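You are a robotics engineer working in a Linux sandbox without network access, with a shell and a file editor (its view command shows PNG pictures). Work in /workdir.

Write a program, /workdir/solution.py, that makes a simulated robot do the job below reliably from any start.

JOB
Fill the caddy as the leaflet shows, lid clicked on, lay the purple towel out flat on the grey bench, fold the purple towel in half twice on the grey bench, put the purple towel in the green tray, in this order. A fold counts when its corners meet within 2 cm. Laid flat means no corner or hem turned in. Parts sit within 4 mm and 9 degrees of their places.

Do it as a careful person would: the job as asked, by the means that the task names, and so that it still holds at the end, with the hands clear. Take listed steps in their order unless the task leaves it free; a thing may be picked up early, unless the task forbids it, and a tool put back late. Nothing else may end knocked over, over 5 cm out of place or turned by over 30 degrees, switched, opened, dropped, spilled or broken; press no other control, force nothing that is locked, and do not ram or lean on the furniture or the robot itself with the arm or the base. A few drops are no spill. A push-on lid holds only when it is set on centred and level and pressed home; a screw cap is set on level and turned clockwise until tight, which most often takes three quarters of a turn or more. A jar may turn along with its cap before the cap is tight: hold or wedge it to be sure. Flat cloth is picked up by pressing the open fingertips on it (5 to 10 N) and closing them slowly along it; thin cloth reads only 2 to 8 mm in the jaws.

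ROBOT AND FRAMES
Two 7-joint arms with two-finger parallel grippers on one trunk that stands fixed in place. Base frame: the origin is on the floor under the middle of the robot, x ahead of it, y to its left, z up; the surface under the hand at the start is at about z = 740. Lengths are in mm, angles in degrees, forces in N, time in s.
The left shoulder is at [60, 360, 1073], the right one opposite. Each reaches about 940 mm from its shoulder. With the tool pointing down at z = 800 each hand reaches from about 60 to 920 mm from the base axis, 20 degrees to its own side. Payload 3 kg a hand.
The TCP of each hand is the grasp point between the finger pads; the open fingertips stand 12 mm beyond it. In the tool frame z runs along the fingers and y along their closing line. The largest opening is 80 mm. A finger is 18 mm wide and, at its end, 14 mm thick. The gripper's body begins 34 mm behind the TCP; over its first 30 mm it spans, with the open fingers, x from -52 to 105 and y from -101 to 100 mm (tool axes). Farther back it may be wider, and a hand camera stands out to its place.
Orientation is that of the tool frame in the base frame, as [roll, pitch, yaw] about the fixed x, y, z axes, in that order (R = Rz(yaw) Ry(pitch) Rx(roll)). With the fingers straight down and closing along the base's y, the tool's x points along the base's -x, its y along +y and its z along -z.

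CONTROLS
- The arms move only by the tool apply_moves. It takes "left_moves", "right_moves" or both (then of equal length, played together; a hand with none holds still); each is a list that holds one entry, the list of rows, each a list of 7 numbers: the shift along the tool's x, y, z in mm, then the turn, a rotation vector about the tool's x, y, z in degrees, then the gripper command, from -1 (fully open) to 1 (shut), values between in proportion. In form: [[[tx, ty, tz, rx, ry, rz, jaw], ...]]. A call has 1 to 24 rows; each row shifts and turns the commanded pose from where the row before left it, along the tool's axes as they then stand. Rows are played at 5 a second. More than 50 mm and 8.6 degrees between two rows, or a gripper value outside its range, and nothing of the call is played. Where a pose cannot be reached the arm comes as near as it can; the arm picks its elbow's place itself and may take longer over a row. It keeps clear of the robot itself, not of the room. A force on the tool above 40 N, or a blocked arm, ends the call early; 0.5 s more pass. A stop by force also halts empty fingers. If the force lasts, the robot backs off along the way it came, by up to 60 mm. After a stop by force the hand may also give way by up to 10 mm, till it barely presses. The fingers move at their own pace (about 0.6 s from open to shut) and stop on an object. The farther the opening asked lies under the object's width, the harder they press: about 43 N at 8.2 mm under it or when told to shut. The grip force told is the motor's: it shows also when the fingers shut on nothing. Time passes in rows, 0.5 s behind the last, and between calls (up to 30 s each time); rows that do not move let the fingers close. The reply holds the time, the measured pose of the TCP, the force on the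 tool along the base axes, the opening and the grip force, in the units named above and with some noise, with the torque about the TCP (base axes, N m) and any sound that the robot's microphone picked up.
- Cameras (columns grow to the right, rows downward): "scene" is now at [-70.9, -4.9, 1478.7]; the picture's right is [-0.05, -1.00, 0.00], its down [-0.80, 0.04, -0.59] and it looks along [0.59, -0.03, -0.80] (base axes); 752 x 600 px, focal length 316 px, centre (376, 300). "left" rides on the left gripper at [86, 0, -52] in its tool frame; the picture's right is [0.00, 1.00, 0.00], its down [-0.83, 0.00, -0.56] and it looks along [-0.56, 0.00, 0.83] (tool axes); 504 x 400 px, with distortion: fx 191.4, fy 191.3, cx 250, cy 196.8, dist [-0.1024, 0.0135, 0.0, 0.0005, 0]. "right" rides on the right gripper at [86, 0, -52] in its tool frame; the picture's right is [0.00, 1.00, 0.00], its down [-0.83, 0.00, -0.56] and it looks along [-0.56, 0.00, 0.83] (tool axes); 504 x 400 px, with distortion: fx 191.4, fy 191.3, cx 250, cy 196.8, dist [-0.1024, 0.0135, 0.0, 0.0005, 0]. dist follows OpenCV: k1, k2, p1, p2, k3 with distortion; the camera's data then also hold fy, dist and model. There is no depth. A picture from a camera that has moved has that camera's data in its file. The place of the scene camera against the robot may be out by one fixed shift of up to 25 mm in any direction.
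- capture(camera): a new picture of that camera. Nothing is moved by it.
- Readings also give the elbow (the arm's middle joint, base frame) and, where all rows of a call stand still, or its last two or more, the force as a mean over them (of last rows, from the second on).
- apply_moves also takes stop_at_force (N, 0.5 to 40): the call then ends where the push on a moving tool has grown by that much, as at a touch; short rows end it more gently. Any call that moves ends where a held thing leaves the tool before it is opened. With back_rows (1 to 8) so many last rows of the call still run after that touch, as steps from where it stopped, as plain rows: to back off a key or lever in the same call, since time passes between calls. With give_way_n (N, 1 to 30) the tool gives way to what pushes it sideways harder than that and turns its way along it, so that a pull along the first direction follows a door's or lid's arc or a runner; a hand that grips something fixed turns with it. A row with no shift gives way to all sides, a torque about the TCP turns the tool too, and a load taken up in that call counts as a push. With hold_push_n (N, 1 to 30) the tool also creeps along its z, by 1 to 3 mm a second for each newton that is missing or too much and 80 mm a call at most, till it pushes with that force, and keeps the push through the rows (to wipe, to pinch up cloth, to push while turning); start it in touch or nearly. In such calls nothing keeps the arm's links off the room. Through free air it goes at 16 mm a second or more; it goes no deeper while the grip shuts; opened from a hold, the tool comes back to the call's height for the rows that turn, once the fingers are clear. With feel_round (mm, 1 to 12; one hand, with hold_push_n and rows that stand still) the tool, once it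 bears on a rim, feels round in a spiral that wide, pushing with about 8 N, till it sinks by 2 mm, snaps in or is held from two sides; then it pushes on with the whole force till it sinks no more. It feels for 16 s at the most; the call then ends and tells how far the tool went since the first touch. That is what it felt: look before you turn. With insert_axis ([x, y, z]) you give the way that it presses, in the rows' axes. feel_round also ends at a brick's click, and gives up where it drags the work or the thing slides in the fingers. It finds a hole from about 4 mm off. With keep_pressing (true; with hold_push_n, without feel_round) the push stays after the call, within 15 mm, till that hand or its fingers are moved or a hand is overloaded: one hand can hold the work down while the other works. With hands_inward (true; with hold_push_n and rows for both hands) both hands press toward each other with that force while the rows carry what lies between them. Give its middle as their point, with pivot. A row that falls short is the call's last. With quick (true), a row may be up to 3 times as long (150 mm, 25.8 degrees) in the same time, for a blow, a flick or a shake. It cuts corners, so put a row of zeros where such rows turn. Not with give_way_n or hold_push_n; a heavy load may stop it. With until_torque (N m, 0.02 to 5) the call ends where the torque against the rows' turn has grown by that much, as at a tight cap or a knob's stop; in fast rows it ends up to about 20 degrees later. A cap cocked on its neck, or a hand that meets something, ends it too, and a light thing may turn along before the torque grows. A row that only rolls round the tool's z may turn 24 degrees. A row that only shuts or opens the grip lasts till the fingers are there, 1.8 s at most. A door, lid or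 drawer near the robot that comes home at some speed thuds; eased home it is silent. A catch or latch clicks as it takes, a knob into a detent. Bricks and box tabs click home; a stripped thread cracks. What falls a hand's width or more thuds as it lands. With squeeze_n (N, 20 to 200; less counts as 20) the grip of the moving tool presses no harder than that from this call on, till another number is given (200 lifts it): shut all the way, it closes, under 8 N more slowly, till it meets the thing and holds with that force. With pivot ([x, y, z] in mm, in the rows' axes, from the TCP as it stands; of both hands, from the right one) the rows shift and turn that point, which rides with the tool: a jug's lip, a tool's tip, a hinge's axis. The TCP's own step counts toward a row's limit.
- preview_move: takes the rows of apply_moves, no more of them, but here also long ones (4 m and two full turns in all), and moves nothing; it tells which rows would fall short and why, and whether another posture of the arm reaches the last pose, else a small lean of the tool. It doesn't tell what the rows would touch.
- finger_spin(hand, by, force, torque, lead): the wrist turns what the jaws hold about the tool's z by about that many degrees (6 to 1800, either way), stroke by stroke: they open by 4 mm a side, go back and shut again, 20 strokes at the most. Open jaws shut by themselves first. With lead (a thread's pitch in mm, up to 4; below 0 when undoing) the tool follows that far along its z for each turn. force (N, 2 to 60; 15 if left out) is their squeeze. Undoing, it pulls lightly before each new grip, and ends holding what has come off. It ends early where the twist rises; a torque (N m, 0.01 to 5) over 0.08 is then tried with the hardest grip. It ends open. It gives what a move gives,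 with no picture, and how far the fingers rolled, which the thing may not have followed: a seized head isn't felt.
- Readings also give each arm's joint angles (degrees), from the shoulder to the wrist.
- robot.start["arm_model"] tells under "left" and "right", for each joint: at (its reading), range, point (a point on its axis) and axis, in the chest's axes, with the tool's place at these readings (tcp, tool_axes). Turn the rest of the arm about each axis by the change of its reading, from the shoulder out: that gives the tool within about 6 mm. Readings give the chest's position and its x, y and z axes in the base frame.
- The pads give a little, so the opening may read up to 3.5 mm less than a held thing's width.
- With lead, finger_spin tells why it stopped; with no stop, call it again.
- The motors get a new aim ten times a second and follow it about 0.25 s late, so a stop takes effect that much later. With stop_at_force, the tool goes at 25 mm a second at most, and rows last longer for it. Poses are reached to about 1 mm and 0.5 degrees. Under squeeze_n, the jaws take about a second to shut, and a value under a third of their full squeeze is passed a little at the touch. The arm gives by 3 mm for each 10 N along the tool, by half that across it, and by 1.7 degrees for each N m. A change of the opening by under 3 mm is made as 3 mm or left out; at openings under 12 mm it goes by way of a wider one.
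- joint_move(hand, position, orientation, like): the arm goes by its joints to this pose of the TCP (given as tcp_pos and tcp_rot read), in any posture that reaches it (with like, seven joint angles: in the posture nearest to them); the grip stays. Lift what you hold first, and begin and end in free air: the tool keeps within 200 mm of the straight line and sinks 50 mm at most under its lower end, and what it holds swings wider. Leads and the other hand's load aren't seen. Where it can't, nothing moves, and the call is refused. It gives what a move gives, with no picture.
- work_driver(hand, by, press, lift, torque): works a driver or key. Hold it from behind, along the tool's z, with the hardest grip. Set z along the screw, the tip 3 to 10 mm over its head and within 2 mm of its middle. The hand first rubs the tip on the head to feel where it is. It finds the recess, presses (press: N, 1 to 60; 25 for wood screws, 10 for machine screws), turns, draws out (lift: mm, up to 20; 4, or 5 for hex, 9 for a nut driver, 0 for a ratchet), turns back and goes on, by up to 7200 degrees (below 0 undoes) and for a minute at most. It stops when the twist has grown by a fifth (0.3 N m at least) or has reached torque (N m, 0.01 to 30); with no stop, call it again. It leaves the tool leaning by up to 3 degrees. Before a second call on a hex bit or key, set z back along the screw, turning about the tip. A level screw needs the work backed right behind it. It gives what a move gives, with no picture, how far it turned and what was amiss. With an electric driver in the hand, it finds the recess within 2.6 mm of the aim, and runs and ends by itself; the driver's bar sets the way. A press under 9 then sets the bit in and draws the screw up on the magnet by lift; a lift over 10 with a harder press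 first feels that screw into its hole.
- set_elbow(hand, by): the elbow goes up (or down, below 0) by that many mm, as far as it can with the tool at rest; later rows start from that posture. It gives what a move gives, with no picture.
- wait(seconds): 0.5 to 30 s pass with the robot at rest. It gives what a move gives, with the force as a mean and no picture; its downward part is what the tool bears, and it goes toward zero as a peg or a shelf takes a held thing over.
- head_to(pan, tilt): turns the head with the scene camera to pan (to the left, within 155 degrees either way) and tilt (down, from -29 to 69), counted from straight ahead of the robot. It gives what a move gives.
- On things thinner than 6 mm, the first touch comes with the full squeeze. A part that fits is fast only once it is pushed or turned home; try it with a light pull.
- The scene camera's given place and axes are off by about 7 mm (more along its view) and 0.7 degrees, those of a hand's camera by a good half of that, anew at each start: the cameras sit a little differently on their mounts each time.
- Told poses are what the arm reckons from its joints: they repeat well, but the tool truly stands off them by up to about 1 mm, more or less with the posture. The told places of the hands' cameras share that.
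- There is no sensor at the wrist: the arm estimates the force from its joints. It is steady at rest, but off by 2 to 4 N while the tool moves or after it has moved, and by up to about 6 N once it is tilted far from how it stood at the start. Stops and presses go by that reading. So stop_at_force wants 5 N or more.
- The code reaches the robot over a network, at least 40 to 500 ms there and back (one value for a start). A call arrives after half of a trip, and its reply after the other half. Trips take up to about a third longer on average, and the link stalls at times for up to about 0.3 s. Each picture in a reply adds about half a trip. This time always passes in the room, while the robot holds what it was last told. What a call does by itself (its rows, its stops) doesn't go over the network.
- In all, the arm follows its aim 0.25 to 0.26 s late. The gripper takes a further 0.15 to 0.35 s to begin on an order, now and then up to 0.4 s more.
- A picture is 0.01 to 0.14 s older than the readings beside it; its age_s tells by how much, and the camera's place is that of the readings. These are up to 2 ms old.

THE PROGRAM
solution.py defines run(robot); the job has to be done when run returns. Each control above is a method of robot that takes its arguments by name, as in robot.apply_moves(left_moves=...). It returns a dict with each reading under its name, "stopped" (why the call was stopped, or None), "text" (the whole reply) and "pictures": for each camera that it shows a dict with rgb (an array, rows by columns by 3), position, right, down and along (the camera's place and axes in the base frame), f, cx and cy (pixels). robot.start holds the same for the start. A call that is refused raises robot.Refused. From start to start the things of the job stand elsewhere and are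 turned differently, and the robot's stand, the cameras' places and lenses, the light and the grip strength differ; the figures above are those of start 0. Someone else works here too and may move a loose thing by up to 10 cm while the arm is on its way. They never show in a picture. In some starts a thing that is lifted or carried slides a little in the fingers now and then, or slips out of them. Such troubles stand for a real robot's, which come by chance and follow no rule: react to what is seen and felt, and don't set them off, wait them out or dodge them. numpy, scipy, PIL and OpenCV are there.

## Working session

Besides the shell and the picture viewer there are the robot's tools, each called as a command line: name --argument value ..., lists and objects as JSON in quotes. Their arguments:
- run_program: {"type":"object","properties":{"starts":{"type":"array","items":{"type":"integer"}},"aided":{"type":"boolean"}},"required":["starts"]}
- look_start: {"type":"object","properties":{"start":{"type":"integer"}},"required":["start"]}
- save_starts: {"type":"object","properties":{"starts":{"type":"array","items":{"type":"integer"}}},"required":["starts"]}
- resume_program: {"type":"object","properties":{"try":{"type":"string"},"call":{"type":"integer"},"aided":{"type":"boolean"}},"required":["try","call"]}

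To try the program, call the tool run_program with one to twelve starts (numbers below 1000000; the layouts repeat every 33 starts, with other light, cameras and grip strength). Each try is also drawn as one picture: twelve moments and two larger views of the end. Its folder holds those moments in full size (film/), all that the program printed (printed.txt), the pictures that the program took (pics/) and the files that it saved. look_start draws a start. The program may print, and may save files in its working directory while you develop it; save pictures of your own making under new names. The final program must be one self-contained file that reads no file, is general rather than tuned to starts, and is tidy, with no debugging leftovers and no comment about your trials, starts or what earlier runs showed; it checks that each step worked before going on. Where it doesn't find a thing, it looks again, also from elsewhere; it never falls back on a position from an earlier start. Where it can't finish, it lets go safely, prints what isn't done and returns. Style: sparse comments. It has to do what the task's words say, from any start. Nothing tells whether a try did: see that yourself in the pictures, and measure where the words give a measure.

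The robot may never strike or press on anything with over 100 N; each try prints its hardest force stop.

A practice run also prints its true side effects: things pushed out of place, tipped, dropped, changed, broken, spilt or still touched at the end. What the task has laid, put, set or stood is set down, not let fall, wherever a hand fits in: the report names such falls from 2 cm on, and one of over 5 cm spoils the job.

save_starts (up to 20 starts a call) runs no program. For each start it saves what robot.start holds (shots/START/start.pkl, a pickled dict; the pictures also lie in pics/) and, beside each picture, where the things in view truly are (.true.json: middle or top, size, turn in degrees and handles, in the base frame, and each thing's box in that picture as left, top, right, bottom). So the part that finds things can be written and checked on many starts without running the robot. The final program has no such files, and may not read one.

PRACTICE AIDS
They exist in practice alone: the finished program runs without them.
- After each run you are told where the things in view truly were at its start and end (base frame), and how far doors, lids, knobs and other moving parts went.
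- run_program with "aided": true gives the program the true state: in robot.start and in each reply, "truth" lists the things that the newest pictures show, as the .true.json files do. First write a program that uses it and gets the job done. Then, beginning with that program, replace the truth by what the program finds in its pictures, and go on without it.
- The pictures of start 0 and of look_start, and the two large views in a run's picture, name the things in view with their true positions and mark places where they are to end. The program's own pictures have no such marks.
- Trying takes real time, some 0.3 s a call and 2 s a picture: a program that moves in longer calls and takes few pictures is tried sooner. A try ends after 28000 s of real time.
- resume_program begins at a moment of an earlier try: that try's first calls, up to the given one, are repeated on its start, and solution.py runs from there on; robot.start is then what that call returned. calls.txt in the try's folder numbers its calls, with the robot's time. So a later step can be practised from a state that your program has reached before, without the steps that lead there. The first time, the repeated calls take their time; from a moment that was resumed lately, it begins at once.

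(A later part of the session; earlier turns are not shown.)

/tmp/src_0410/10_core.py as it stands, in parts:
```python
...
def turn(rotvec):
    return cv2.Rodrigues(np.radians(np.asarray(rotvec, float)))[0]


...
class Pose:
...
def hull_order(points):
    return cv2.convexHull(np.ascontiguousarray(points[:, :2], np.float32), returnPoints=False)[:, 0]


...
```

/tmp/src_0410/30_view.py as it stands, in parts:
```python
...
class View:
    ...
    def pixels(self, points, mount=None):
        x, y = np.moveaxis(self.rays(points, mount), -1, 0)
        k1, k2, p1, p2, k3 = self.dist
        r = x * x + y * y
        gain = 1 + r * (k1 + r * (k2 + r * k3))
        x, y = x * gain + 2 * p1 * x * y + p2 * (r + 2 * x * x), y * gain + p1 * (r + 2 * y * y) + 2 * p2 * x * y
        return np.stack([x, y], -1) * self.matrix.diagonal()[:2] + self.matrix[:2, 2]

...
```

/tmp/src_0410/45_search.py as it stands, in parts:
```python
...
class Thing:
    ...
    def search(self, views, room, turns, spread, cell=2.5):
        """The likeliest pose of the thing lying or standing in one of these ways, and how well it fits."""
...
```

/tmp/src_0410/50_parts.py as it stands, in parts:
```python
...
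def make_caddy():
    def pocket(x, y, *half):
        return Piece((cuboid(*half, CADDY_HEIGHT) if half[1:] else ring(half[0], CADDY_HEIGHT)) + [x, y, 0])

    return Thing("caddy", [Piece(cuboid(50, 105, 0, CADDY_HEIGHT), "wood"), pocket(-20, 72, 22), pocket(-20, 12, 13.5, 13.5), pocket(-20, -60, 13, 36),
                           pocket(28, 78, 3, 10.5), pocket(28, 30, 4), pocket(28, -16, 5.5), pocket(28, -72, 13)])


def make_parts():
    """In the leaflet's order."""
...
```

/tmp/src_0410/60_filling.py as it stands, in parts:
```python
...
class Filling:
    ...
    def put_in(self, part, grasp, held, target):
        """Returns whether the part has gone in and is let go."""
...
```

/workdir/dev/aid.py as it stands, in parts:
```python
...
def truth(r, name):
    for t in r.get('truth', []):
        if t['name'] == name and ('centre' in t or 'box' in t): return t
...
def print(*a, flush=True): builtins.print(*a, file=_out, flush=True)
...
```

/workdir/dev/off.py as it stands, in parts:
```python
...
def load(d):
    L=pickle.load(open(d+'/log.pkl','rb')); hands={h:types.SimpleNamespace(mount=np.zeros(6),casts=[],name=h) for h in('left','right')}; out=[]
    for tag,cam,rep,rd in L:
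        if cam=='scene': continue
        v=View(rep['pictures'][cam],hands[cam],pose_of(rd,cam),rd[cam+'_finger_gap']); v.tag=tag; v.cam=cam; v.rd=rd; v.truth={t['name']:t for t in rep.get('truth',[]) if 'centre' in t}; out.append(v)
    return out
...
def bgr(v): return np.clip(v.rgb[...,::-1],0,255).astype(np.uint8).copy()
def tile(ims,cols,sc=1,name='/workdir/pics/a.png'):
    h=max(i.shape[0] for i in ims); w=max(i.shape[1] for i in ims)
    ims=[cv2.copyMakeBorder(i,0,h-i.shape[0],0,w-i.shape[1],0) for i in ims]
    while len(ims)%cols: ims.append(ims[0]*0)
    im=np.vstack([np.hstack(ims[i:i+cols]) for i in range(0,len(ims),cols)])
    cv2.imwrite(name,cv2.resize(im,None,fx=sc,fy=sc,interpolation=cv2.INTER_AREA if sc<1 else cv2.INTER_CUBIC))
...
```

```bash
cd /workdir; for d in runs/04[0-9]* runs/050*; do grep -hE '>> (SEE|VAR|RES)' $d/out.txt | grep -E 'STRIP|PACK|VAR' | sed -E 's/>> (SEE )?//; s/ y-?[0-9]+ b[0-9]+ a[0-9.]+//' | awk -v d=$(basename $d) '/VAR/{v=$0} /STRIP/{s=$0;n=0} /PACK/{if(n==0) print d, v, "|", s, "|", $0; n++}' | sed -E 's/#[0-9]+ //g' | cut -c1-260; done
```

```text
043_start1 VAR {'t2': 31} | [170,285] | STRIP right [12,-7] left [3,-10] z[8,9] 0.53 19.0 | [180,153] | PACK B[11,-7] C[4,-20] D[0,-4] z[4,8,16,22] spread 20 0.28 38.0
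043_start10 VAR {'lean2': 0, 'z2': 65, 'on2': -15} | [170,288] | STRIP right [13,-10] left [5,-13] z[7,9] 0.52 20.0 | [177,156] | PACK B[13,-10] C[7,-27] D[5,-11] z[5,8,9,23] spread 28 0.28 33.0
043_start2 VAR {'t2': 38} | [170,284] | STRIP right [9,-6] left [4,-8] z[8,9] 0.52 18.0 | [177,164] | PACK B[9,-7] C[5,-40] D[-2,-27] z[3,8,10,19] spread 40 0.29 35.0
043_start5 VAR {'t2': 41, 't3': 25} | [167,286] | STRIP right [6,-8] left [3,-7] z[6,9] 0.53 17.0 | [175,165] | PACK B[5,-8] C[3,-41] D[-2,-26] z[3,8,11,18] spread 41 0.3 28.0
044_start22 VAR {'t2': 31} | [182,288] | STRIP right [29,-10] left [9,-11] z[7,9] 0.53 28.0 | [179,153] | PACK B[28,-11] C[21,-12] D[10,4] z[5,8,16,21] spread 30 0.28 46.0
044_start24 VAR {'t2': 29} | [170,285] | STRIP right [10,-7] left [-4,-11] z[7,9] 0.53 19.0 | [176,152] | PACK B[11,-8] C[0,-11] D[-1,4] z[5,8,15,22] spread 17 0.28 33.0
044_start31 VAR {'t2': 30} | [168,285] | STRIP right [4,-6] left [1,-5] z[7,9] 0.52 16.0 | [177,152] | PACK B[3,-7] C[1,-11] D[-5,8] z[3,8,14,22] spread 20 0.28 34.0
044_start32 VAR {'t2': 33} | [171,286] | STRIP right [12,-10] left [-1,-12] z[7,9] 0.54 19.0 | [179,155] | PACK B[11,-10] C[12,-17] D[7,1] z[7,8,16,23] spread 21 0.28 44.0
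044_start9 VAR {'t2': 27} | [169,290] | STRIP right [13,-15] left [1,-13] z[5,9] 0.54 19.0 | [178,153] | PACK B[13,-14] C[5,0] D[3,10] z[3,5,17,22] spread 26 0.28 34.0
045_start13 VAR {'e1': -13} | [182,288] | STRIP right [26,-6] left [23,-2] z[8,9] 0.52 35.0 | [181,156] | PACK B[25,-3] C[26,-10] D[1,16] z[6,8,21,19] spread 36 0.28 38.0
045_start15 VAR {'e1': -13} | [187,288] | STRIP right [28,-1] left [29,-3] z[9,9] 0.55 31.0 | [186,170] | PACK B[27,1] C[40,-24] D[7,19] z[4,9,22,11] spread 53 0.29 39.0
045_start5 VAR {'e1': -13} | [179,287] | STRIP right [25,-9] left [13,-10] z[7,9] 0.53 40.0 | [180,154] | PACK B[25,-11] C[34,-26] D[21,-11] z[4,9,18,21] spread 43 0.28 45.0
046_start34 VAR {'e1': (-8, -8)} | [170,286] | STRIP right [10,-7] left [4,-11] z[7,9] 0.51 17.0 | [176,154] | PACK B[10,-7] C[6,-15] D[3,2] z[4,8,15,22] spread 17 0.27 36.0
046_start43 VAR {'e1': (-5.5, -5.5)} | [177,286] | STRIP right [-8,-2] left [-8,-2] z[7,7] 0.52 31.0 | [179,152] | PACK B[-8,-1] C[3,-10] D[16,10] z[3,8,18,22] spread 26 0.27 44.0
046_start50 VAR {'e1': (-3, -3)} | [175,290] | STRIP right [-12,-4] left [-15,-4] z[5,3] 0.51 41.0 | [179,161] | PACK B[-13,-2] C[-4,-29] D[22,5] z[3,6,13,42] spread 42 0.27 56.0
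046_start52 VAR {'e1': (-10, -5)} | [175,286] | STRIP right [-10,10] left [10,7] z[8,7] 0.52 25.0 | [176,157] | PACK B[-9,11] C[0,-11] D[-2,20] z[3,8,15,22] spread 31 0.27 36.0
046_start53 VAR {'e1': (-8, -3)} | [176,292] | STRIP right [-10,-3] left [-12,-1] z[6,4] 0.51 33.0 | [179,149] | PACK B[-11,-2] C[-2,-2] D[6,18] z[3,7,18,23] spread 26 0.27 48.0
046_start55 VAR {'e1': (-11, -2)} | [177,284] | STRIP right [-13,5] left [6,4] z[5,7] 0.51 26.0 | [177,157] | PACK B[-14,5] C[-1,-10] D[-11,23] z[3,6,18,22] spread 34 0.27 42.0
049_start133  | [173,285] | STRIP right [11,-6] left [11,-10] z[8,9] 0.52 19.0 | [176,151] | PACK B[10,-7] C[18,-11] D[8,4] z[7,8,20,19] spread 21 0.27 49.0
049_start142  | [167,286] | STRIP right [8,-7] left [7,-8] z[7,9] 0.51 18.0 | [179,154] | PACK B[7,-7] C[5,-18] D[-1,-5] z[3,9,15,22] spread 19 0.27 35.0
049_start149  | [168,285] | STRIP right [9,-7] left [10,-6] z[8,9] 0.51 19.0 | [176,150] | PACK B[10,-7] C[7,-11] D[-4,6] z[5,8,17,22] spread 20 0.26 39.0
050_start22  | [170,282] | STRIP right [4,-2] left [13,-1] z[9,9] 0.52 23.0 | [178,151] | PACK B[5,-2] C[9,-9] D[-6,12] z[3,9,17,21] spread 26 0.28 36.0
050_start24  | [167,284] | STRIP right [9,-7] left [14,-5] z[8,9] 0.51 23.0 | [178,154] | PACK B[9,-7] C[19,-23] D[11,-5] z[3,9,14,20] spread 30 0.26 39.0
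050_start5  | [170,283] | STRIP right [7,-4] left [11,-4] z[8,9] 0.52 18.0 | [176,165] | PACK B[6,-4] C[16,-32] D[9,-4] z[3,9,13,24] spread 36 0.28 40.0
```

View /workdir/runs/050_start5/film.png

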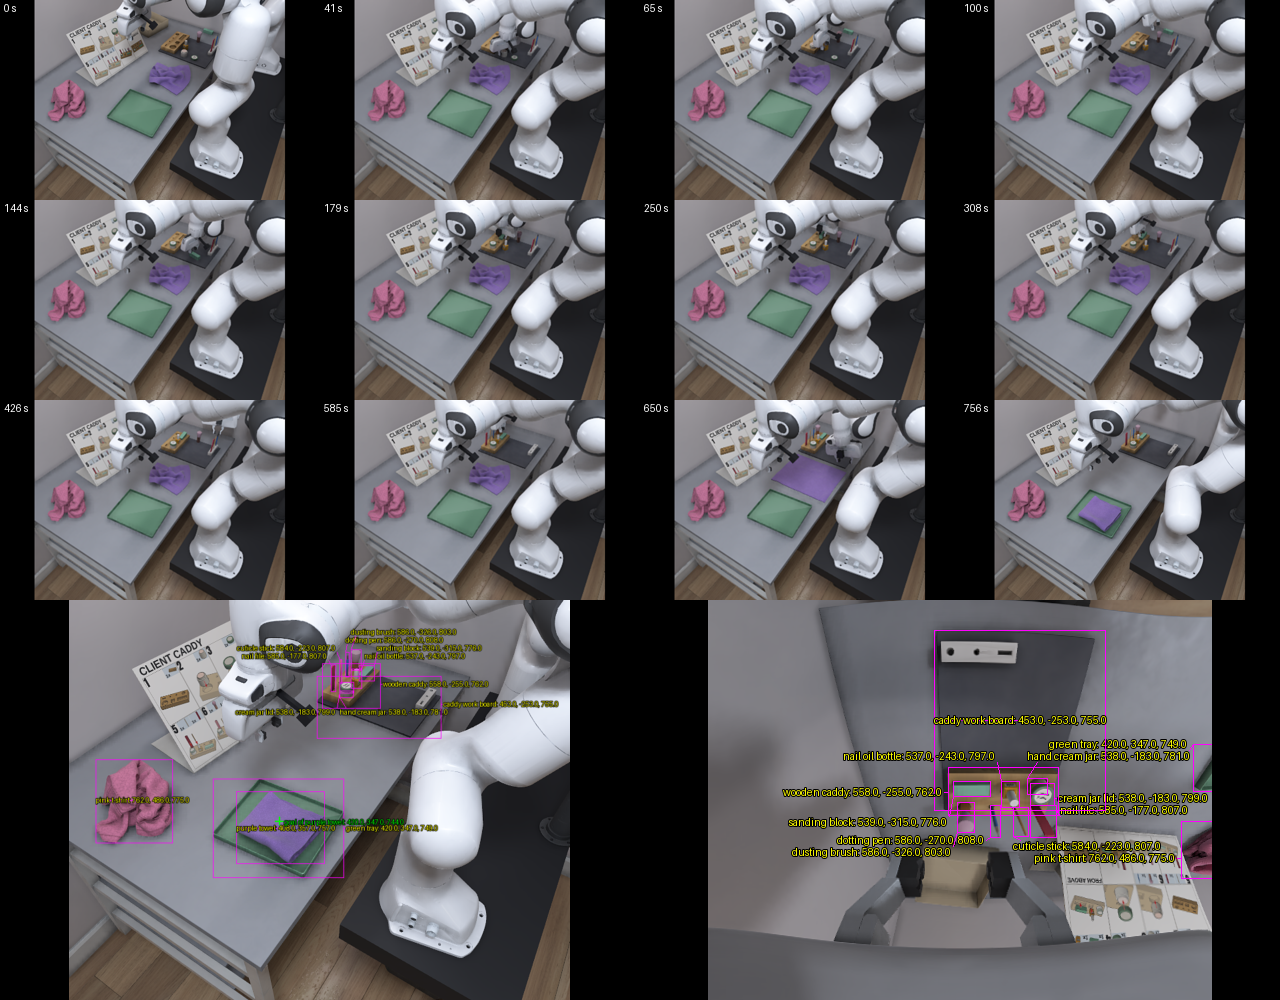

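```bash
cd /workdir; f=runs/050_start22/out.txt; a=$(grep -n 'file install\|file overlook\|file find' $f | head -1 | cut -d: -f1); grep -nE 'file' $f | head -1; awk '/^#22[0-9] /{p=1} p{print} /^#252 /{exit}' $f | sed -E 's/ real [0-9]+//' | cut -c1-230
```

```text
435:#228 file close_look apply  t=331.4  | r p[418.0, -339.6, 852.7] f[0, -3, 2] gap 25.6 gf 0 q[26, 13, -23, 138, 7, 66, -3] e-325 real 527
#220 overlook apply  t=322.3  | r p[430.8, -342.7, 930.4] f[1, -1, 1] gap 25.6 gf 0 q[25, -6, -23, 146, -2, 60, 4] e-372
     live [[460,-40,743],[557,-128,746],[390,-209,743],[326,46,743]] 782.0
   caddy True [ 1.1 -0.4 -0.4  0.   0.2 -0.6]
#222 stick close_look apply  t=324.8  | r p[598.0, -288.3, 888.5] f[0, 0, 0] gap 25.6 gf 0 q[25, 20, -18, 120, 10, 52, 0] e-307
     live [[460,-40,743],[557,-128,746],[390,-209,743],[326,46,743]] 782.0
   caddy True [-1.1  0.4  0.5  0.  -0.   0.9]
#224 stick close_look apply  t=326.8  | r p[598.2, -358.6, 889.8] f[0, 0, 0] gap 25.6 gf 0 q[20, 19, -21, 121, 9, 51, -6] e-326
     live [[460,-40,743],[557,-128,746],[390,-209,743],[326,46,743]] 782.0
   caddy True [ 0.2 -0.5 -0.2  0.   0.  -0.1]
>> CLOSE stick True 0.50 err [-0.1 -0.7  0.1] tilt 3.2/3 true miss [-2.  2.  0.]
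#226 overlook apply  t=329.2  | r p[430.6, -343.4, 930.9] f[2, 0, 1] gap 25.6 gf 0 q[23, -6, -21, 146, -2, 60, 4] e-371
     live [[460,-40,743],[557,-128,746],[390,-209,743],[326,46,743]] 782.0
   caddy True [ 0.9  0.1 -0.4 -0.1  0.  -0.7]
#228 file close_look apply  t=331.4  | r p[418.0, -339.6, 852.7] f[0, -3, 2] gap 25.6 gf 0 q[26, 13, -23, 138, 7, 66, -3] e-325
     live [[460,-40,743],[557,-128,746],[390,-209,743],[326,46,743]] 782.0
>> CLOSE file True 0.79 err [-1.2 -0.9  0.2] tilt 1.0/2 yaw 0.4 true miss [-270.  -100.    -2.2]
>> PLAN file 16 ('-179/-14', '0/-14', 18, array([ 0. ,  0. , 95.9]))
#230 file pick_up apply  t=333.7  | r p[418.0, -339.8, 852.8] f[0, -4, 2] gap 28.8 gf 0 q[26, 13, -23, 138, 6, 66, -3] e-325
     live [[460,-40,743],[557,-128,746],[390,-209,743],[326,46,743]] 782.0
#231 file pick_up apply  t=339.3  | r p[314.2, -375.7, 887.4] f[0, -1, -1] gap 28.8 gf 0 q[26, -26, -35, 171, -22, 49, -167] e-437
     live [[460,-40,743],[557,-128,746],[390,-209,743],[326,46,743]] 782.0
#232 file pick_up apply  t=340.2  | r p[314.3, -375.6, 887.4] f[0, -1, -1] gap 28.8 gf 0 q[26, -26, -35, 171, -22, 49, -167] e-437
     live [[460,-40,743],[557,-128,746],[390,-209,743],[326,46,743]] 782.0
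   measure 2 0.73 [0.8 0.6 0.2] tilt 1.3
   measure 1 0.73 [-0.6  0.7  0.1] tilt 1.3
#234 file pick_up apply  t=341.5  | r p[314.5, -375.6, 887.4] f[1, -1, -1] gap 28.8 gf 0 q[26, -27, -35, 171, -23, 48, -167] e-439
     live [[460,-40,743],[557,-128,746],[390,-209,743],[326,46,743]] 782.0
#235 file pick_up apply {'stop_at_force': 8} t=343.8  | r p[314.2, -375.1, 846.7] f[0, -1, 1] gap 28.8 gf 0 q[30, -16, -39, 172, -20, 37, -170] e-417
     live [[460,-40,743],[557,-128,746],[390,-209,743],[326,46,743]] 782.0
#236 file pick_up apply  t=345.3  | r p[314.3, -375.2, 846.8] f[0, -1, 1] gap 15.0 gf 22 q[29, -16, -39, 172, -20, 37, -170] e-417
     live [[460,-40,743],[557,-128,746],[390,-209,743],[326,46,743]] 782.0
#237 file pick_up apply  t=346.6  | r p[314.5, -375.5, 892.6] f[1, -2, 1] gap 14.8 gf 22 q[26, -28, -35, 171, -23, 49, -167] e-442
     live [[460,-40,743],[557,-128,746],[390,-209,743],[326,46,743]] 782.0
>> INHAND file 0.75 foot [-0.5  0.6  0.2] turn [-0.2  0.3  0.1]
#239 file carry apply  t=348.6  | r p[314.1, -375.4, 930.7] f[1, -2, 0] gap 14.8 gf 21 q[24, -36, -32, 170, -22, 59, -167] e-454
     live [[460,-40,743],[557,-128,746],[390,-209,743],[326,46,743]] 782.0
#240 file carry joint  t=353.7  | r p[587.2, -275.7, 929.3] f[1, 0, 0] gap 14.8 gf 22 q[13, 6, -4, 140, -7, 19, 16] e-340
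     live [[460,-40,743],[557,-128,746],[390,-209,743],[326,46,743]] 782.0
#241 file carry apply  t=354.8  | r p[587.3, -275.8, 891.8] f[0, 1, -2] gap 14.8 gf 22 q[10, 11, -2, 140, -9, 14, 18] e-338
     live [[460,-40,743],[557,-128,746],[390,-209,743],[326,46,743]] 782.0
   caddy True [-1.3  0.4  0.4 -0.2 -0.4  0.4]
>> INHAND file 0.78 foot [-1.4 -0.9  0.9] turn [ 0.2 -0.6 -0.1]
#243 file put_in apply  t=356.2  | r p[584.1, -274.1, 878.4] f[-1, 1, -1] gap 14.8 gf 22 q[10, 12, -2, 141, -10, 12, 18] e-336
     live [[460,-40,743],[557,-128,746],[390,-209,743],[326,46,743]] 782.0
#244 file put_in apply {'stop_at_force': 6} t=357.8 STOP | r p[584.2, -274.1, 873.3] f[-1, 1, -1] gap 14.8 gf 22 q[10, 13, -2, 141, -10, 11, 19] e-335
   ! stopped in row 4 (right hand): the force on the tool changed by as much as was asked
     live [[460,-40,743],[557,-128,746],[390,-209,743],[326,46,743]] 782.0
#245 file put_in apply  t=358.6  | r p[584.1, -274.4, 877.1] f[0, 1, -2] gap 14.8 gf 22 q[10, 13, -2, 141, -10, 12, 18] e-334
     live [[460,-40,743],[557,-128,746],[390,-209,743],[326,46,743]] 782.0
#246 file put_in apply  t=359.5  | r p[583.0, -275.2, 878.0] f[0, 2, -1] gap 14.8 gf 22 q[10, 12, -2, 141, -10, 12, 18] e-336
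     live [[460,-40,743],[557,-128,746],[390,-209,743],[326,46,743]] 782.0
#247 file put_in apply  t=360.4  | r p[583.0, -275.1, 878.0] f[0, 2, -1] gap 14.8 gf 22 q[10, 12, -2, 141, -10, 12, 18] e-336
     live [[460,-40,743],[557,-128,746],[390,-209,743],[326,46,743]] 782.0
#248 file put_in apply  t=361.3  | r p[582.7, -273.9, 878.0] f[-1, 1, -1] gap 14.8 gf 22 q[12, 12, -3, 141, -12, 12, 20] e-333
     live [[460,-40,743],[557,-128,746],[390,-209,743],[326,46,743]] 782.0
#249 file put_in apply  t=362.2  | r p[582.7, -274.9, 878.2] f[-1, 1, 0] gap 14.8 gf 22 q[10, 12, -2, 141, -10, 12, 18] e-336
     live [[460,-40,743],[557,-128,746],[390,-209,743],[326,46,743]] 782.0
#250 file put_in apply {'stop_at_force': 6} t=363.8 STOP | r p[583.3, -274.5, 873.2] f[0, 1, 0] gap 14.8 gf 22 q[10, 13, -2, 141, -10, 11, 19] e-334
   ! stopped in row 5 (right hand): the force on the tool changed by as much as was asked
     live [[460,-40,743],[557,-128,746],[390,-209,743],[326,46,743]] 782.0
#251 file put_in apply  t=364.7  | r p[582.5, -274.8, 876.8] f[0, 0, -1] gap 14.8 gf 22 q[10, 13, -2, 141, -10, 12, 18] e-335
     live [[460,-40,743],[557,-128,746],[390,-209,743],[326,46,743]] 782.0
#252 file put_in apply  t=365.7  | r p[585.2, -274.7, 878.3] f[0, 0, -2] gap 14.8 gf 22 q[11, 13, -2, 141, -11, 12, 19] e-334
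```

```bash
cd /workdir; f=runs/050_start22/out.txt; grep -E '^#.*file' $f | grep -E 'stop_at_force|carry|let_go' | sed -E 's/ real [0-9]+//; s/ gf.*//; s/apply \{.*\}//' | cut -c1-130 | awk 'NR<=2|| 1' | head -64; cat dev/b3.py | head -30; python3 - <<'E'
import pickle
L=pickle.load(open('/workdir/runs/050_start22/log.pkl','rb'))
for i,l in enumerate(L):
    if l[0].startswith('file'):
        t=[t for t in l[2].get('truth',[]) if t['name'] in('nail file','wooden caddy')]
        print(i,l[0],l[3]['right_tcp_pos'],[(x.get('centre'),x.get('tilt'),x.get('yaw')) for x in t])
        if 'find' in l[0]: break
E
```

```text
#235 file pick_up  t=343.8  | r p[314.2, -375.1, 846.7] f[0, -1, 1] gap 28.8
#239 file carry apply  t=348.6  | r p[314.1, -375.4, 930.7] f[1, -2, 0] gap 14.8
#240 file carry joint  t=353.7  | r p[587.2, -275.7, 929.3] f[1, 0, 0] gap 14.8
#241 file carry apply  t=354.8  | r p[587.3, -275.8, 891.8] f[0, 1, -2] gap 14.8
#244 file put_in  t=357.8 STOP | r p[584.2, -274.1, 873.3] f[-1, 1, -1] gap 14.8
#250 file put_in  t=363.8 STOP | r p[583.3, -274.5, 873.2] f[0, 1, 0] gap 14.8
#253 file put_in  t=367.2 STOP | r p[585.0, -274.6, 873.1] f[1, 0, -1] gap 14.8
#256 file put_in  t=370.4 STOP | r p[586.5, -275.0, 873.1] f[1, 1, -1] gap 14.8
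#260 file put_in  t=374.7 STOP | r p[582.7, -273.8, 873.0] f[1, 0, 0] gap 14.8
#267 file put_in  t=381.9 STOP | r p[584.2, -275.8, 873.0] f[1, 1, -2] gap 14.8
#272 file put_in  t=387.1 STOP | r p[582.3, -274.6, 873.0] f[1, 0, -1] gap 14.8
#276 file put_in  t=391.3 STOP | r p[585.4, -274.2, 872.8] f[1, 0, 0] gap 14.8
#280 file put_in  t=395.6 STOP | r p[583.1, -275.4, 872.9] f[-1, 1, 0] gap 14.8
#284 file put_in  t=399.9 STOP | r p[584.7, -272.6, 872.8] f[0, 1, -1] gap 14.8
#287 file put_in  t=403.6 STOP | r p[580.6, -274.2, 872.7] f[0, 1, 0] gap 14.8
#290 file put_in  t=407.0 STOP | r p[586.7, -273.8, 872.9] f[0, 1, 1] gap 14.8
#293 file put_in  t=410.6 STOP | r p[585.2, -275.7, 872.8] f[0, 1, 1] gap 14.8
#296 file put_in  t=413.9 STOP | r p[581.6, -275.6, 872.6] f[0, 0, 0] gap 14.8
#301 file put_in  t=418.9 STOP | r p[583.6, -273.1, 872.6] f[0, 1, 0] gap 14.8
#304 file put_in  t=422.1 STOP | r p[587.6, -274.6, 872.5] f[0, 0, 0] gap 14.8
#311 file put_in  t=429.2 STOP | r p[582.3, -273.2, 872.5] f[1, 0, -1] gap 14.8
#315 file put_in  t=433.6 STOP | r p[585.8, -273.1, 872.4] f[0, 0, 1] gap 14.8
#318 file put_in  t=436.9 STOP | r p[586.7, -275.8, 872.4] f[0, 1, 0] gap 15.0
#325 file put_in  t=443.9 STOP | r p[583.1, -276.6, 872.1] f[0, 0, -1] gap 14.8
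#330 file put_in  t=449.1 STOP | r p[580.0, -276.0, 872.1] f[0, 1, 0] gap 15.0
#337 file put_in  t=455.9 STOP | r p[580.5, -272.7, 872.2] f[0, 0, -1] gap 15.0
#339 file carry apply  t=459.2  | r p[580.4, -273.4, 930.0] f[1, 1, -1] gap 15.0
#340 file carry joint  t=464.7  | r p[313.4, -374.4, 930.7] f[0, -1, 1] gap 15.0
#341 file carry apply  t=465.8  | r p[313.0, -374.8, 874.7] f[0, 0, 0] gap 14.8
#343 file set_down  t=468.2 STOP | r p[312.6, -374.8, 865.8] f[0, -2, 0] gap 15.0
#346 file set_down  t=471.5 STOP | r p[315.1, -374.9, 865.7] f[0, -1, 0] gap 15.0
#349 file set_down  t=474.7 STOP | r p[313.1, -374.2, 865.5] f[1, -1, -1] gap 15.0
#353 file set_down  t=478.9 STOP | r p[314.1, -375.8, 865.8] f[-1, -2, 0] gap 14.8
#358 file set_down  t=484.0 STOP | r p[311.3, -374.8, 865.8] f[0, -1, 1] gap 15.0
#363 file set_down  t=489.0 STOP | r p[314.8, -373.8, 865.9] f[1, -1, 1] gap 15.0
#369 file set_down  t=495.0 STOP | r p[312.3, -375.4, 865.7] f[0, -2, 1] gap 15.0
#374 file set_down  t=500.0 STOP | r p[312.4, -373.5, 865.8] f[0, 0, -1] gap 15.0
#377 file set_down  t=503.3 STOP | r p[316.1, -375.1, 865.7] f[-1, -2, 0] gap 15.0
#380 file set_down  t=506.6 STOP | r p[310.4, -374.2, 865.8] f[0, 0, 0] gap 15.0
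#383 file set_down  t=509.8 STOP | r p[310.8, -376.0, 865.6] f[0, -2, 1] gap 15.0
#386 file set_down  t=513.1 STOP | r p[313.2, -376.2, 865.9] f[0, -2, 1] gap 15.0
#390 file set_down  t=517.3 STOP | r p[313.6, -372.7, 865.7] f[-1, -1, 2] gap 15.0
#393 file set_down  t=520.5 STOP | r p[316.5, -373.4, 865.8] f[0, -2, 1] gap 15.0
#397 file set_down  t=524.6 STOP | r p[315.4, -376.4, 865.7] f[0, -1, 0] gap 14.8
#400 file set_down  t=527.9 STOP | r p[309.2, -375.0, 866.0] f[1, 0, 2] gap 15.0
#403 file set_down  t=531.1 STOP | r p[311.3, -373.2, 865.5] f[-1, -1, 1] gap 15.0
#408 file set_down  t=536.2 STOP | r p[317.8, -374.8, 865.9] f[-1, -1, 1] gap 15.0
#411 file set_down  t=539.5 STOP | r p[311.9, -376.8, 865.7] f[0, -2, 2] gap 15.0
#414 file set_down  t=542.8 STOP | r p[314.8, -374.2, 865.8] f[1, -2, 2] gap 15.0
#418 file set_down  t=547.0 STOP | r p[317.1, -376.4, 865.9] f[1, -1, 1] gap 15.0
#422 file set_down  t=551.1 STOP | r p[315.5, -372.4, 865.6] f[0, -1, 1] gap 14.8
#424 file let_go apply  t=553.9  | r p[314.6, -372.3, 869.5] f[0, 0, 2] gap 29.0
#425 file let_go apply  t=555.2  | r p[313.8, -372.1, 928.2] f[1, -2, 0] gap 29.0
from off import *
import sys
d=glob.glob('/workdir/runs/'+sys.argv[1])[0]; ims=[]
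for k,v in enumerate(load(d)):
    if any(s in v.tag for s in sys.argv[2].split(',')):
        im=np.clip(bgr(v)*1.3,0,255).astype(np.uint8)
        if len(sys.argv)>4: im=cv2.resize(im[60:300,110:390],None,fx=1.3,fy=1.3,interpolation=cv2.INTER_CUBIC)
        cv2.putText(im,'%d %s'%(k,v.tag),(4,16),0,.5,(0,255,0),1); ims.append(im)
a,b=map(int,sys.argv[3].split(':'))
tile(ims[a:b],4,1 if len(sys.argv)>4 else .7)
56 file close_look [418.0, -339.6, 852.7] [([316.0, -375.0, 805.0], 2, -90.0), ([558.0, -353.0, 762.0], 0, -90.0)]
57 file pick_up [314.3, -375.6, 887.4] [([316.0, -375.0, 805.0], 2, -90.0), ([558.0, -353.0, 762.0], 0, -90.0)]
58 file put_in [314.5, -375.5, 892.6] [([316.0, -376.0, 850.0], 3, -89.0), ([558.0, -353.0, 762.0], 0, -90.0)]
59 file put_in [587.3, -275.8, 891.8] [([585.0, -275.0, 850.0], 2, 89.0), ([558.0, -353.0, 762.0], 0, -90.0)]
60 file close_look [417.3, -338.9, 852.7] [([-62.0, -351.0, 2.0], 90, -61.0), ([558.0, -353.0, 762.0], 0, -90.0)]
61 file find [449.7, -392.2, 939.2] [([-62.0, -351.0, 2.0], 90, -61.0), ([558.0, -353.0, 762.0], 0, -90.0)]
```

```bash
cd /workdir; cat dev/off.py; cd dev; python3 b3.py 050_start22 file 0:4 z; python3 - <<'E'
import pickle
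L=pickle.load(open('/workdir/runs/050_start22/log.pkl','rb'))
for i in (56,57,58,59):
    print(L[i][3]['right_tcp_rot'],[t for t in L[i][2].get('truth',[]) if t['name'] in('nail file',)])
E
grep MOUNT ../runs/050*/out.txt
```

```text
"""offline helpers"""
import glob,pickle,types,sys
src=''.join(open(f).read() for f in sorted(glob.glob('/workdir/src/*.py')))
open('/tmp/allsrc.py','w').write(src); sys.path.insert(0,'/tmp')
from allsrc import *
def pose_of(rd,h): return Pose(rd[h+'_tcp_pos'],Rotation.from_euler('xyz',rd[h+'_tcp_rot'],degrees=True).as_matrix())
def load(d):
    L=pickle.load(open(d+'/log.pkl','rb')); hands={h:types.SimpleNamespace(mount=np.zeros(6),casts=[],name=h) for h in('left','right')}; out=[]
    for tag,cam,rep,rd in L:
        if cam=='scene': continue
        v=View(rep['pictures'][cam],hands[cam],pose_of(rd,cam),rd[cam+'_finger_gap']); v.tag=tag; v.cam=cam; v.rd=rd; v.truth={t['name']:t for t in rep.get('truth',[]) if 'centre' in t}; out.append(v)
    return out
def start_views(s):
    st=pickle.load(open('/workdir/shots/%d/start.pkl'%s,'rb'))
    return [View(st['pictures'][h],types.SimpleNamespace(mount=np.zeros(6),casts=[],name=h),pose_of(st,h),80) for h in('left','right')]
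TRUTH=pickle.load(open('/workdir/truth.pkl','rb'))
def runs(p): return sorted(glob.glob('/workdir/runs/%s*'%p),key=lambda s:int(s.split('start')[1]))
def bgr(v): return np.clip(v.rgb[...,::-1],0,255).astype(np.uint8).copy()
def tile(ims,cols,sc=1,name='/workdir/pics/a.png'):
    h=max(i.shape[0] for i in ims); w=max(i.shape[1] for i in ims)
    ims=[cv2.copyMakeBorder(i,0,h-i.shape[0],0,w-i.shape[1],0) for i in ims]
    while len(ims)%cols: ims.append(ims[0]*0)
    im=np.vstack([np.hstack(ims[i:i+cols]) for i in range(0,len(ims),cols)])
    cv2.imwrite(name,cv2.resize(im,None,fx=sc,fy=sc,interpolation=cv2.INTER_AREA if sc<1 else cv2.INTER_CUBIC))
np.set_printoptions(precision=1,suppress=True,linewidth=200)
[-179.9, -36.1, -179.8] [{'name': 'nail file', 'centre': [316.0, -375.0, 805.0], 'size': [18.0, 4.0, 110.0], 'yaw': -90.0, 'tilt': 2, 'foot_top_z': [750.0, 860.0]}]
[179.0, 15.0, 0.3] [{'name': 'nail file', 'centre': [316.0, -375.0, 805.0], 'size': [18.0, 4.0, 110.0], 'yaw': -90.0, 'tilt': 2, 'foot_top_z': [750.0, 860.0]}]
[179.8, 13.9, 1.0] [{'name': 'nail file', 'centre': [316.0, -376.0, 850.0], 'size': [18.0, 4.0, 110.0], 'yaw': -89.0, 'tilt': 3, 'foot_top_z': [795.0, 905.0]}]
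[-179.9, 15.1, 179.3] [{'name': 'nail file', 'centre': [585.0, -275.0, 850.0], 'size': [18.0, 4.0, 110.0], 'yaw': 89.0, 'tilt': 2, 'foot_top_z': [794.0, 905.0]}]
../runs/050_start22/out.txt:>> MOUNT [ 2.   2.4 -3.8  0.1 -0.2 -0.6] [ 557.4 -353.4  748.1]
../runs/050_start24/out.txt:>> MOUNT [-1.9  5.5 -3.5 -0.1 -0.1  0.1] [ 557.2 -252.5  748.1]
../runs/050_start5/out.txt:>> MOUNT [ 1.4  2.6 -2.6 -0.   0.1 -0.1] [ 557.3 -253.6  748. ]
```

View /workdir/pics/a.png

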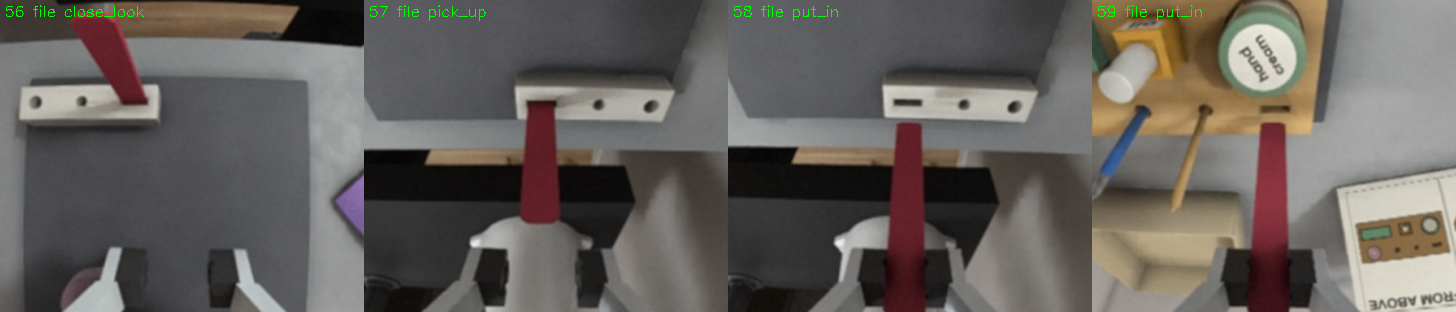

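```bash
cd /workdir/dev; cat > o1.py <<'E'
from off import *
V=load('/workdir/runs/050_start22'); V[0].hand.mount[:]=[2,2.4,-3.8,.1,-.2,-.6]
for v in V: v.hand.mount=np.array([2,2.4,-3.8,.1,-.2,-.6])
file=make_parts()[5]; caddy=make_caddy(); ims=[]
for k in (56,57,58,59):
    v=V[k]; t=v.truth['nail file']; im=cv2.resize(bgr(v),None,fx=6,fy=6,interpolation=cv2.INTER_CUBIC)
    for sg,col in ((1,(0,255,0)),(-1,(255,255,0))):
        P=Pose(t['centre'],turn([0,sg*t['tilt'],0]))*Pose([0,0,-55])
        px=(v.pixels(P(file.points))+.5)*6-.5; cv2.polylines(im,[px[hull_order(px)].astype(np.int32)],True,col,1)
    if k==59:
        C=Pose([558,-353,748])
        for pc in caddy.pieces:
            px=(v.pixels(C(pc.points))+.5)*6-.5; cv2.polylines(im,[px[hull_order(px)].astype(np.int32)],True,(255,0,255),1)
    c=((v.pixels(Pose(t['centre'])([[0,0,-40.]]))[0])*6).astype(int)
    ims.append(im[max(0,c[1]-300):c[1]+400,c[0]-190:c[0]+190])
tile(ims,4)
E
python3 o1.py
```

```text
(no output)
```

View /workdir/pics/a.png

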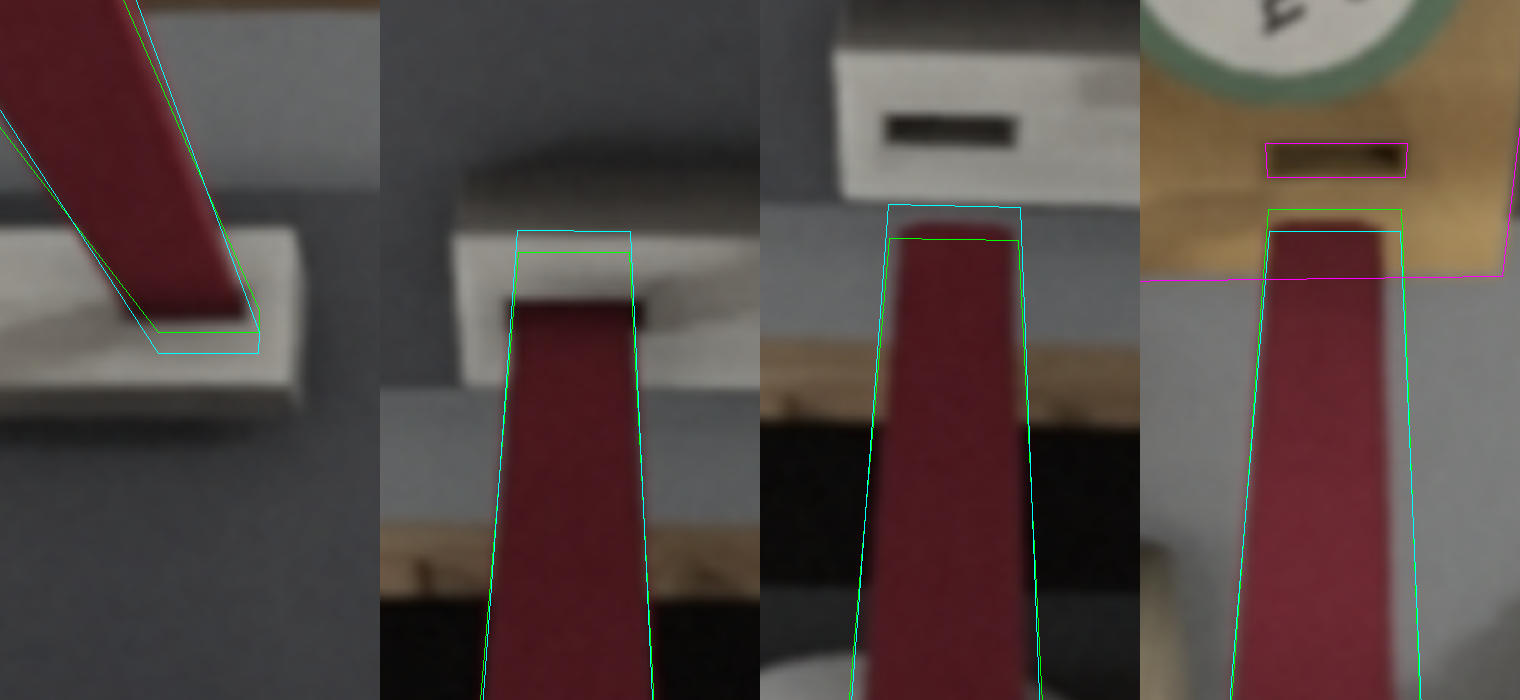

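```bash
cd /workdir; for d in runs/0[0-5]*; do [ -f $d/out.txt ] || continue; for p in file pen stick; do n=$(grep -cE "^#.*$p put_in.*stop_at_force" $d/out.txt); pl=$(grep -hE "PLAN $p" $d/out.txt | head -1 | sed -E "s/>> PLAN //; s/array.*//; s/[',(]//g"); [ -n "$pl" ] && echo -n "$pl n=$n | "; done; grep -qE 'PLAN (file|pen|stick)' $d/out.txt && echo $(basename $d); done; ls dev
```

```text
NO PLAN file n=0 | PLAN pen 4.2 pick [  5.  11. -45.] put [  6.  11. -60.] took 1.0 n=0 | PLAN stick 13.7 pick [  5.  11. -45.] put [ 0. 12. -0.] took 1.1 n=0 | 017_start0
NO PLAN file n=0 | PLAN pen 4.2 pick [  5.  11. -45.] put [  6.  11. -60.] took 1.0 n=0 | PLAN stick 13.7 pick [  5.  11. -45.] put [ 0. 12. -0.] took 1.4 n=0 | 017_start12
NO PLAN file n=0 | PLAN pen 4.2 pick [  5.  11. -45.] put [  6.  11. -60.] took 1.3 n=0 | PLAN stick 13.7 pick [  5.  11. -45.] put [ 0. 12. -0.] took 1.0 n=0 | 017_start29
NO PLAN file n=0 | PLAN pen 4.2 pick [  5.  11. -45.] put [  6.  11. -60.] took 1.3 n=0 | PLAN stick 13.7 pick [  5.  11. -45.] put [ 0. 12. -0.] took 1.3 n=0 | 017_start4
PLAN file 11.1 pick [ 0. 12.  0.] put [ 0. 12.  0.] took 0.3 n=0 | PLAN pen 5.7 pick [ 0. 22.  0.] put [ 12.  20. -59.] took 2.9 n=0 | PLAN stick 15.3 pick [ 0. 22.  0.] put [ 0. 22.  0.] took 2.2 n=0 | 018_start17
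PLAN file 10.2 pick [ 0. 42.  0.] put [ 0. 42.  0.] took 0.4 n=0 | PLAN pen 6.3 pick [  3.  22. -15.] put [ 14.  19. -74.] took 2.1 n=0 | PLAN stick 15.3 pick [ 0. 22.  0.] put [ 0. 22.  0.] took 1.5 n=0 | 018_start20
PLAN stick 14.5 pick [ 16.  -9. 119.] put [ 12. -12.  89.] took 1.9 n=0 | 018_start3
PLAN file 4.0 pick [ 0. 12. -1.] put [ 0. 12.  0.] took 0.1 n=0 | PLAN pen 6.5 pick [ 0. 22. -1.] put [ 0. 22.  0.] took 1.7 n=0 | PLAN stick 17.4 pick [ 12.  20. -60.] put [  6.  21. -30.] took 1.0 n=0 | 018_start6
PLAN stick 14.5 pick [ 16.  -9. 119.] put [ 12. -12.  89.] took 1.6 n=0 | 018_start9
file right 10 1/11 0/12 18  n=6 | pen right 8 -14/22 -120/21 8  n=1 | stick right 16 75/25 0/21 5  n=1 | 019_start4
file right 8 0/11 0/11 18  n=0 | stick right 16 105/-26 14/-30 5  n=1 | 044_start13
file right 13 0/21 0/21 18  n=17 | pen right 7 -15/13 -120/12 8  n=1 | stick right 17 104/-26 29/-30 5  n=1 | 044_start22
file right 10 0/11 0/11 18  n=2 | pen right 8 0/21 -119/21 8  n=23 | stick right 16 104/-26 14/-30 5  n=1 | 044_start24
file right 11 0/19 0/21 18  n=2 | pen right 8 -14/21 -119/21 8  n=1 | stick right 17 75/24 149/22 5  n=1 | 044_start31
file right 13 0/22 0/21 18  n=1 | pen right 7 0/13 -119/11 8  n=1 | stick right 10 105/-11 0/-15 5  n=1 | 044_start32
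file right 14 0/21 0/21 18  n=1 | pen right 7 -14/13 -120/11 8  n=1 | stick right 13 89/-26 29/-30 5  n=1 | 044_start9
file 10 0/12 0/12 18  n=3 | pen 7 0/13 -119/11 8  n=1 | stick 16 105/-26 14/-29 5  n=1 | 045_start13
file 13 0/22 0/22 18  n=1 | pen 7 -29/12 -120/11 8  n=1 | stick 16 105/-26 14/-29 5  n=1 | 045_start15
file 8 0/11 0/12 18  n=1 | pen 8 -29/22 -119/22 8  n=1 | stick 17 75/24 149/21 5  n=1 | 045_start5
file 16 -179/-14 0/-14 18  n=22 | pen 6 89/-14 44/-15 8  n=1 | stick 16 105/-26 29/-30 5  n=1 | 050_start22
file 8 0/10 0/11 18  n=1 | pen 8 -45/22 -119/22 8  n=2 | stick 16 119/-26 -30/-29 5  n=2 | 050_start24
file 8 0/11 0/12 18  n=2 | pen 7 -14/13 -119/11 8  n=1 | stick 16 105/-26 15/-29 5  n=1 | 050_start5
60_filling_v1.txt
70_towel_v1.txt
70_towel_v2.txt
aid.py
an1.py
b1.py
b2.py
b3.py
b4.py
b5.py
c0.py
c1.py
cal1.py
cam.py
col.py
col2.py
e1.py
e2.py
e3.py
e4.py
f1.py
f2.py
felt.py
g1.py
guard.py
h1.py
hooks.py
k1.py
k2.py
kin.py
l1.py
lab.py
last.py
lib0.py
lib1.py
m1.py
m2.py
m3.py
m4.py
mock.py
mont.py
mounts.pkl
names.py
o1.py
off.py
ov.py
ov1.py
ov2.py
p1.py
p2.py
pv.py
q1.py
q2.py
s1.py
sh2.py
shapes.py
show.py
sim.py
t1.py
t2.py
t3.py
t4.py
t5.py
th.py
tw.py
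tw2.py
v1.py
v2.py
v3.py
v4.py
v5.py
v6.py
v7.py
v8.py
vars.py
w1.py
w2.py
w3.py
w4.py
wr.py
x1.py
x2.py
```

```bash
cd /workdir; cat > dev/pin1.py <<'E'
import glob,re,sys
for d in sorted(sum((glob.glob('/workdir/runs/%s*'%p) for p in sys.argv[1].split(',')),[])):
    L=open(d+'/out.txt').read().split('\n')
    for p in sys.argv[2].split(','):
        out=[]; on=False
        for i,l in enumerate(L):
            if l.startswith('>> PLAN %s'%p): out.append('\n     '+l[8:].split('array')[0])
            if l.startswith('>> INHAND %s'%p): out.append('IH'+l.split(p)[1].replace('foot ','').replace('turn ',''))
            if re.match(r'#\d+ %s put_in.*stop_at'%p,l): out.append(re.search(r'p(\[.*?\])',l).group(1).replace(' ',''))
        if out: print(d.split('/')[-1],' '.join(out if len(out)<9 else out[:6]+['...']+out[-2:]))
E
python3 dev/pin1.py 044,045,050 file; python3 dev/pin1.py 044,045,050 pen
```

```text
044_start13 
     file right 8 ('0/11', '0/11', 18,  IH 0.81 [-2.4  1.3  1.5] [-0.3 -1.4 -0. ]
044_start22 
     file right 13 ('0/21', '0/21', 18,  IH 0.83 [-3.7  0.3 -0.7] [-0.1 -1.5 -0. ] IH 0.62 [-2.3  0.  -0.6] [-0.  -1.3 -0. ] [584.6,-275.7,883.2] [586.9,-274.9,882.7] [583.2,-275.5,883.3] ... [582.0,-277.1,870.8] 
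     file right inf None
044_start24 
     file right 10 ('0/11', '0/11', 18,  IH 0.89 [-2.   0.2  0.1] [-0.  -0.7 -0. ] IH 0.81 [-2.1  0.2 -0.6] [-0. -1. -0.] [584.9,-174.3,871.3] [586.4,-175.0,847.2]
044_start31 
     file right 11 ('0/19', '0/21', 18,  IH 0.84 [-3.7  2.1 -0. ] [-0.7 -1.4 -0.3] IH 0.68 [-1.2 -0.5  0.5] [ 0.2 -0.9  0.1] [585.9,-174.2,883.9] [588.1,-174.7,859.9]
044_start32 
     file right 13 ('0/22', '0/21', 18,  IH 0.82 [-3.3  1.3  0.1] [-0.3 -1.3 -0.1] IH 0.75 [-1.3  0.1 -0.2] [ 0.1 -0.3  0. ] [586.3,-324.8,850.1]
044_start9 
     file right 14 ('0/21', '0/21', 18,  IH 0.85 [-3.5  0.8 -0.9] [-0.3 -1.9 -0.1] IH 0.68 [-0.6  0.1  0.2] [-0.  -0.3 -0. ] [588.9,-274.7,858.9]
045_start13 
     file 10 ('0/12', '0/12', 18,  IH 0.85 [-3.2  1.5  1. ] [-0.3 -1.6 -0.1] IH 0.76 [-0.6  0.9  1. ] [-0.   0.2  0. ] [585.7,-175.3,869.7] [584.3,-174.5,871.2] [586.4,-174.3,849.5]
045_start15 
     file 13 ('0/22', '0/22', 18,  IH 0.82 [-2.   0.8 -0.8] [-0.2 -1.2 -0.1] IH 0.66 [-0.5  0.2  0.3] [-0.1 -0.1 -0. ] [587.0,-224.6,858.8]
045_start5 
     file 8 ('0/11', '0/12', 18,  IH 0.92 [-2.9 -0.6  0.8] [ 0.3 -0.9  0.1] IH 0.81 [ 0.1 -0.5  0. ] [0.2 0.7 0. ] [583.6,-175.1,847.8]
050_start22 
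     file 16 ('-179/-14', '0/-14', 18,  IH 0.75 [-0.5  0.6  0.2] [-0.2  0.3  0.1] IH 0.78 [-1.4 -0.9  0.9] [ 0.2 -0.6 -0.1] [584.2,-274.1,873.3] [583.3,-274.5,873.2] [585.0,-274.6,873.1] ... [580.0,-276.0,872.1] [580.5,-272.7,872.2]
050_start24 
     file 8 ('0/10', '0/11', 18,  IH 0.85 [-2.2  0.2 -0.1] [ 0.1 -0.8  0. ] IH 0.78 [-0.4 -0.2  0.4] [ 0.1 -0.   0. ] [583.8,-175.3,847.3]
050_start5 
     file 8 ('0/11', '0/12', 18,  IH 0.90 [-3.3  0.   1.8] [-0.1 -1.5 -0. ] IH 0.75 [-0.  -0.2 -0.6] [ 0.   0.7 -0. ] [582.8,-177.3,871.8] [585.2,-177.7,848.9]
044_start22 
     pen right 7 ('-15/13', '-120/12', 8,  IH 0.85 [-0.5 -0.3 -2.6] [0.2 0.4 0. ] IH 0.80 [-2.6 -0.2 -1.2] [-0.1 -1.1 -0. ] [587.5,-367.7,835.8]
044_start24 
     pen right 8 ('0/21', '-119/21', 8,  IH 0.68 [ 1.   0.8 -0.1] [-0.2  0.6 -0.1] IH 0.46 [-1.2  0.   0.5] [-0.3 -0.6 -0.1] [585.7,-269.2,860.8] [584.8,-270.8,860.7] [585.2,-268.5,860.5] ... IH 0.50 [-1.6 -0.1  0.8] [-0.2 -0.9 -0.1] [585.9,-269.7,836.9]
044_start31 
     pen right 8 ('-14/21', '-119/21', 8,  IH 0.83 [-2.8  1.6 -1.3] [-0.3 -0.2 -0.1] IH 0.62 [-0.9 -0.3 -0.8] [-0.2 -0.9 -0. ] [587.9,-266.6,836.4]
044_start32 
     pen right 7 ('0/13', '-119/11', 8,  IH 0.74 [-2.8  1.3 -0.2] [-0.3 -0.9 -0.1] IH 0.72 [ 0.6 -1.5 -0. ] [0.4 0.1 0.1] [587.0,-418.4,836.0]
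044_start9 
     pen right 7 ('-14/13', '-120/11', 8,  IH 0.85 [-1.4  1.  -2.1] [-0.3 -0.4 -0.1] IH 0.74 [-1.6  0.1  0.8] [ 0.2 -1.6  0. ] [587.0,-368.1,835.6]
045_start13 
     pen 7 ('0/13', '-119/11', 8,  IH 0.67 [-1.9  0.9 -1.2] [-0.2 -0.6 -0.1] IH 0.77 [-1.6 -1.2  0.1] [ 0.5 -0.9  0.1] [586.4,-266.9,836.1]
045_start15 
     pen 7 ('-29/12', '-120/11', 8,  IH 0.81 [-1.4  0.4 -0.9] [ 0.2 -0.4  0. ] IH 0.70 [-1.2 -1.  -0.1] [ 0.2 -0.6  0.1] [586.6,-317.5,836.1]
045_start5 
     pen 8 ('-29/22', '-119/22', 8,  IH 0.85 [-1.1  0.1 -1.3] [-0.1 -0.3 -0. ] IH 0.64 [-2.5 -0.2 -1.5] [ 0.  -0.9  0. ] [587.4,-267.8,836.3]
050_start22 
     pen 6 ('89/-14', '44/-15', 8,  IH 0.93 [ 0.3  0.2 -1.5] [ 0.4  1.  -0.1] IH 0.86 [-0.8 -0.6 -0.1] [ 0.3 -0.5 -0.1] [585.6,-370.2,836.3]
050_start24 
     pen 8 ('-45/22', '-119/22', 8,  IH 0.75 [-1.1  0.4 -0.9] [-0.3 -0.1 -0.1] IH 0.60 [-2.9 -0.2 -1.3] [-0.1 -1.2 -0. ] [586.9,-266.3,859.2] [585.6,-267.3,836.2]
050_start5 
     pen 7 ('-14/13', '-119/11', 8,  IH 0.90 [-0.9  0.1 -1. ] [-0.2  0.  -0. ] IH 0.84 [-2.5 -1.  -0.3] [ 0.3 -1.1  0.1] [587.1,-270.2,836.3]
```

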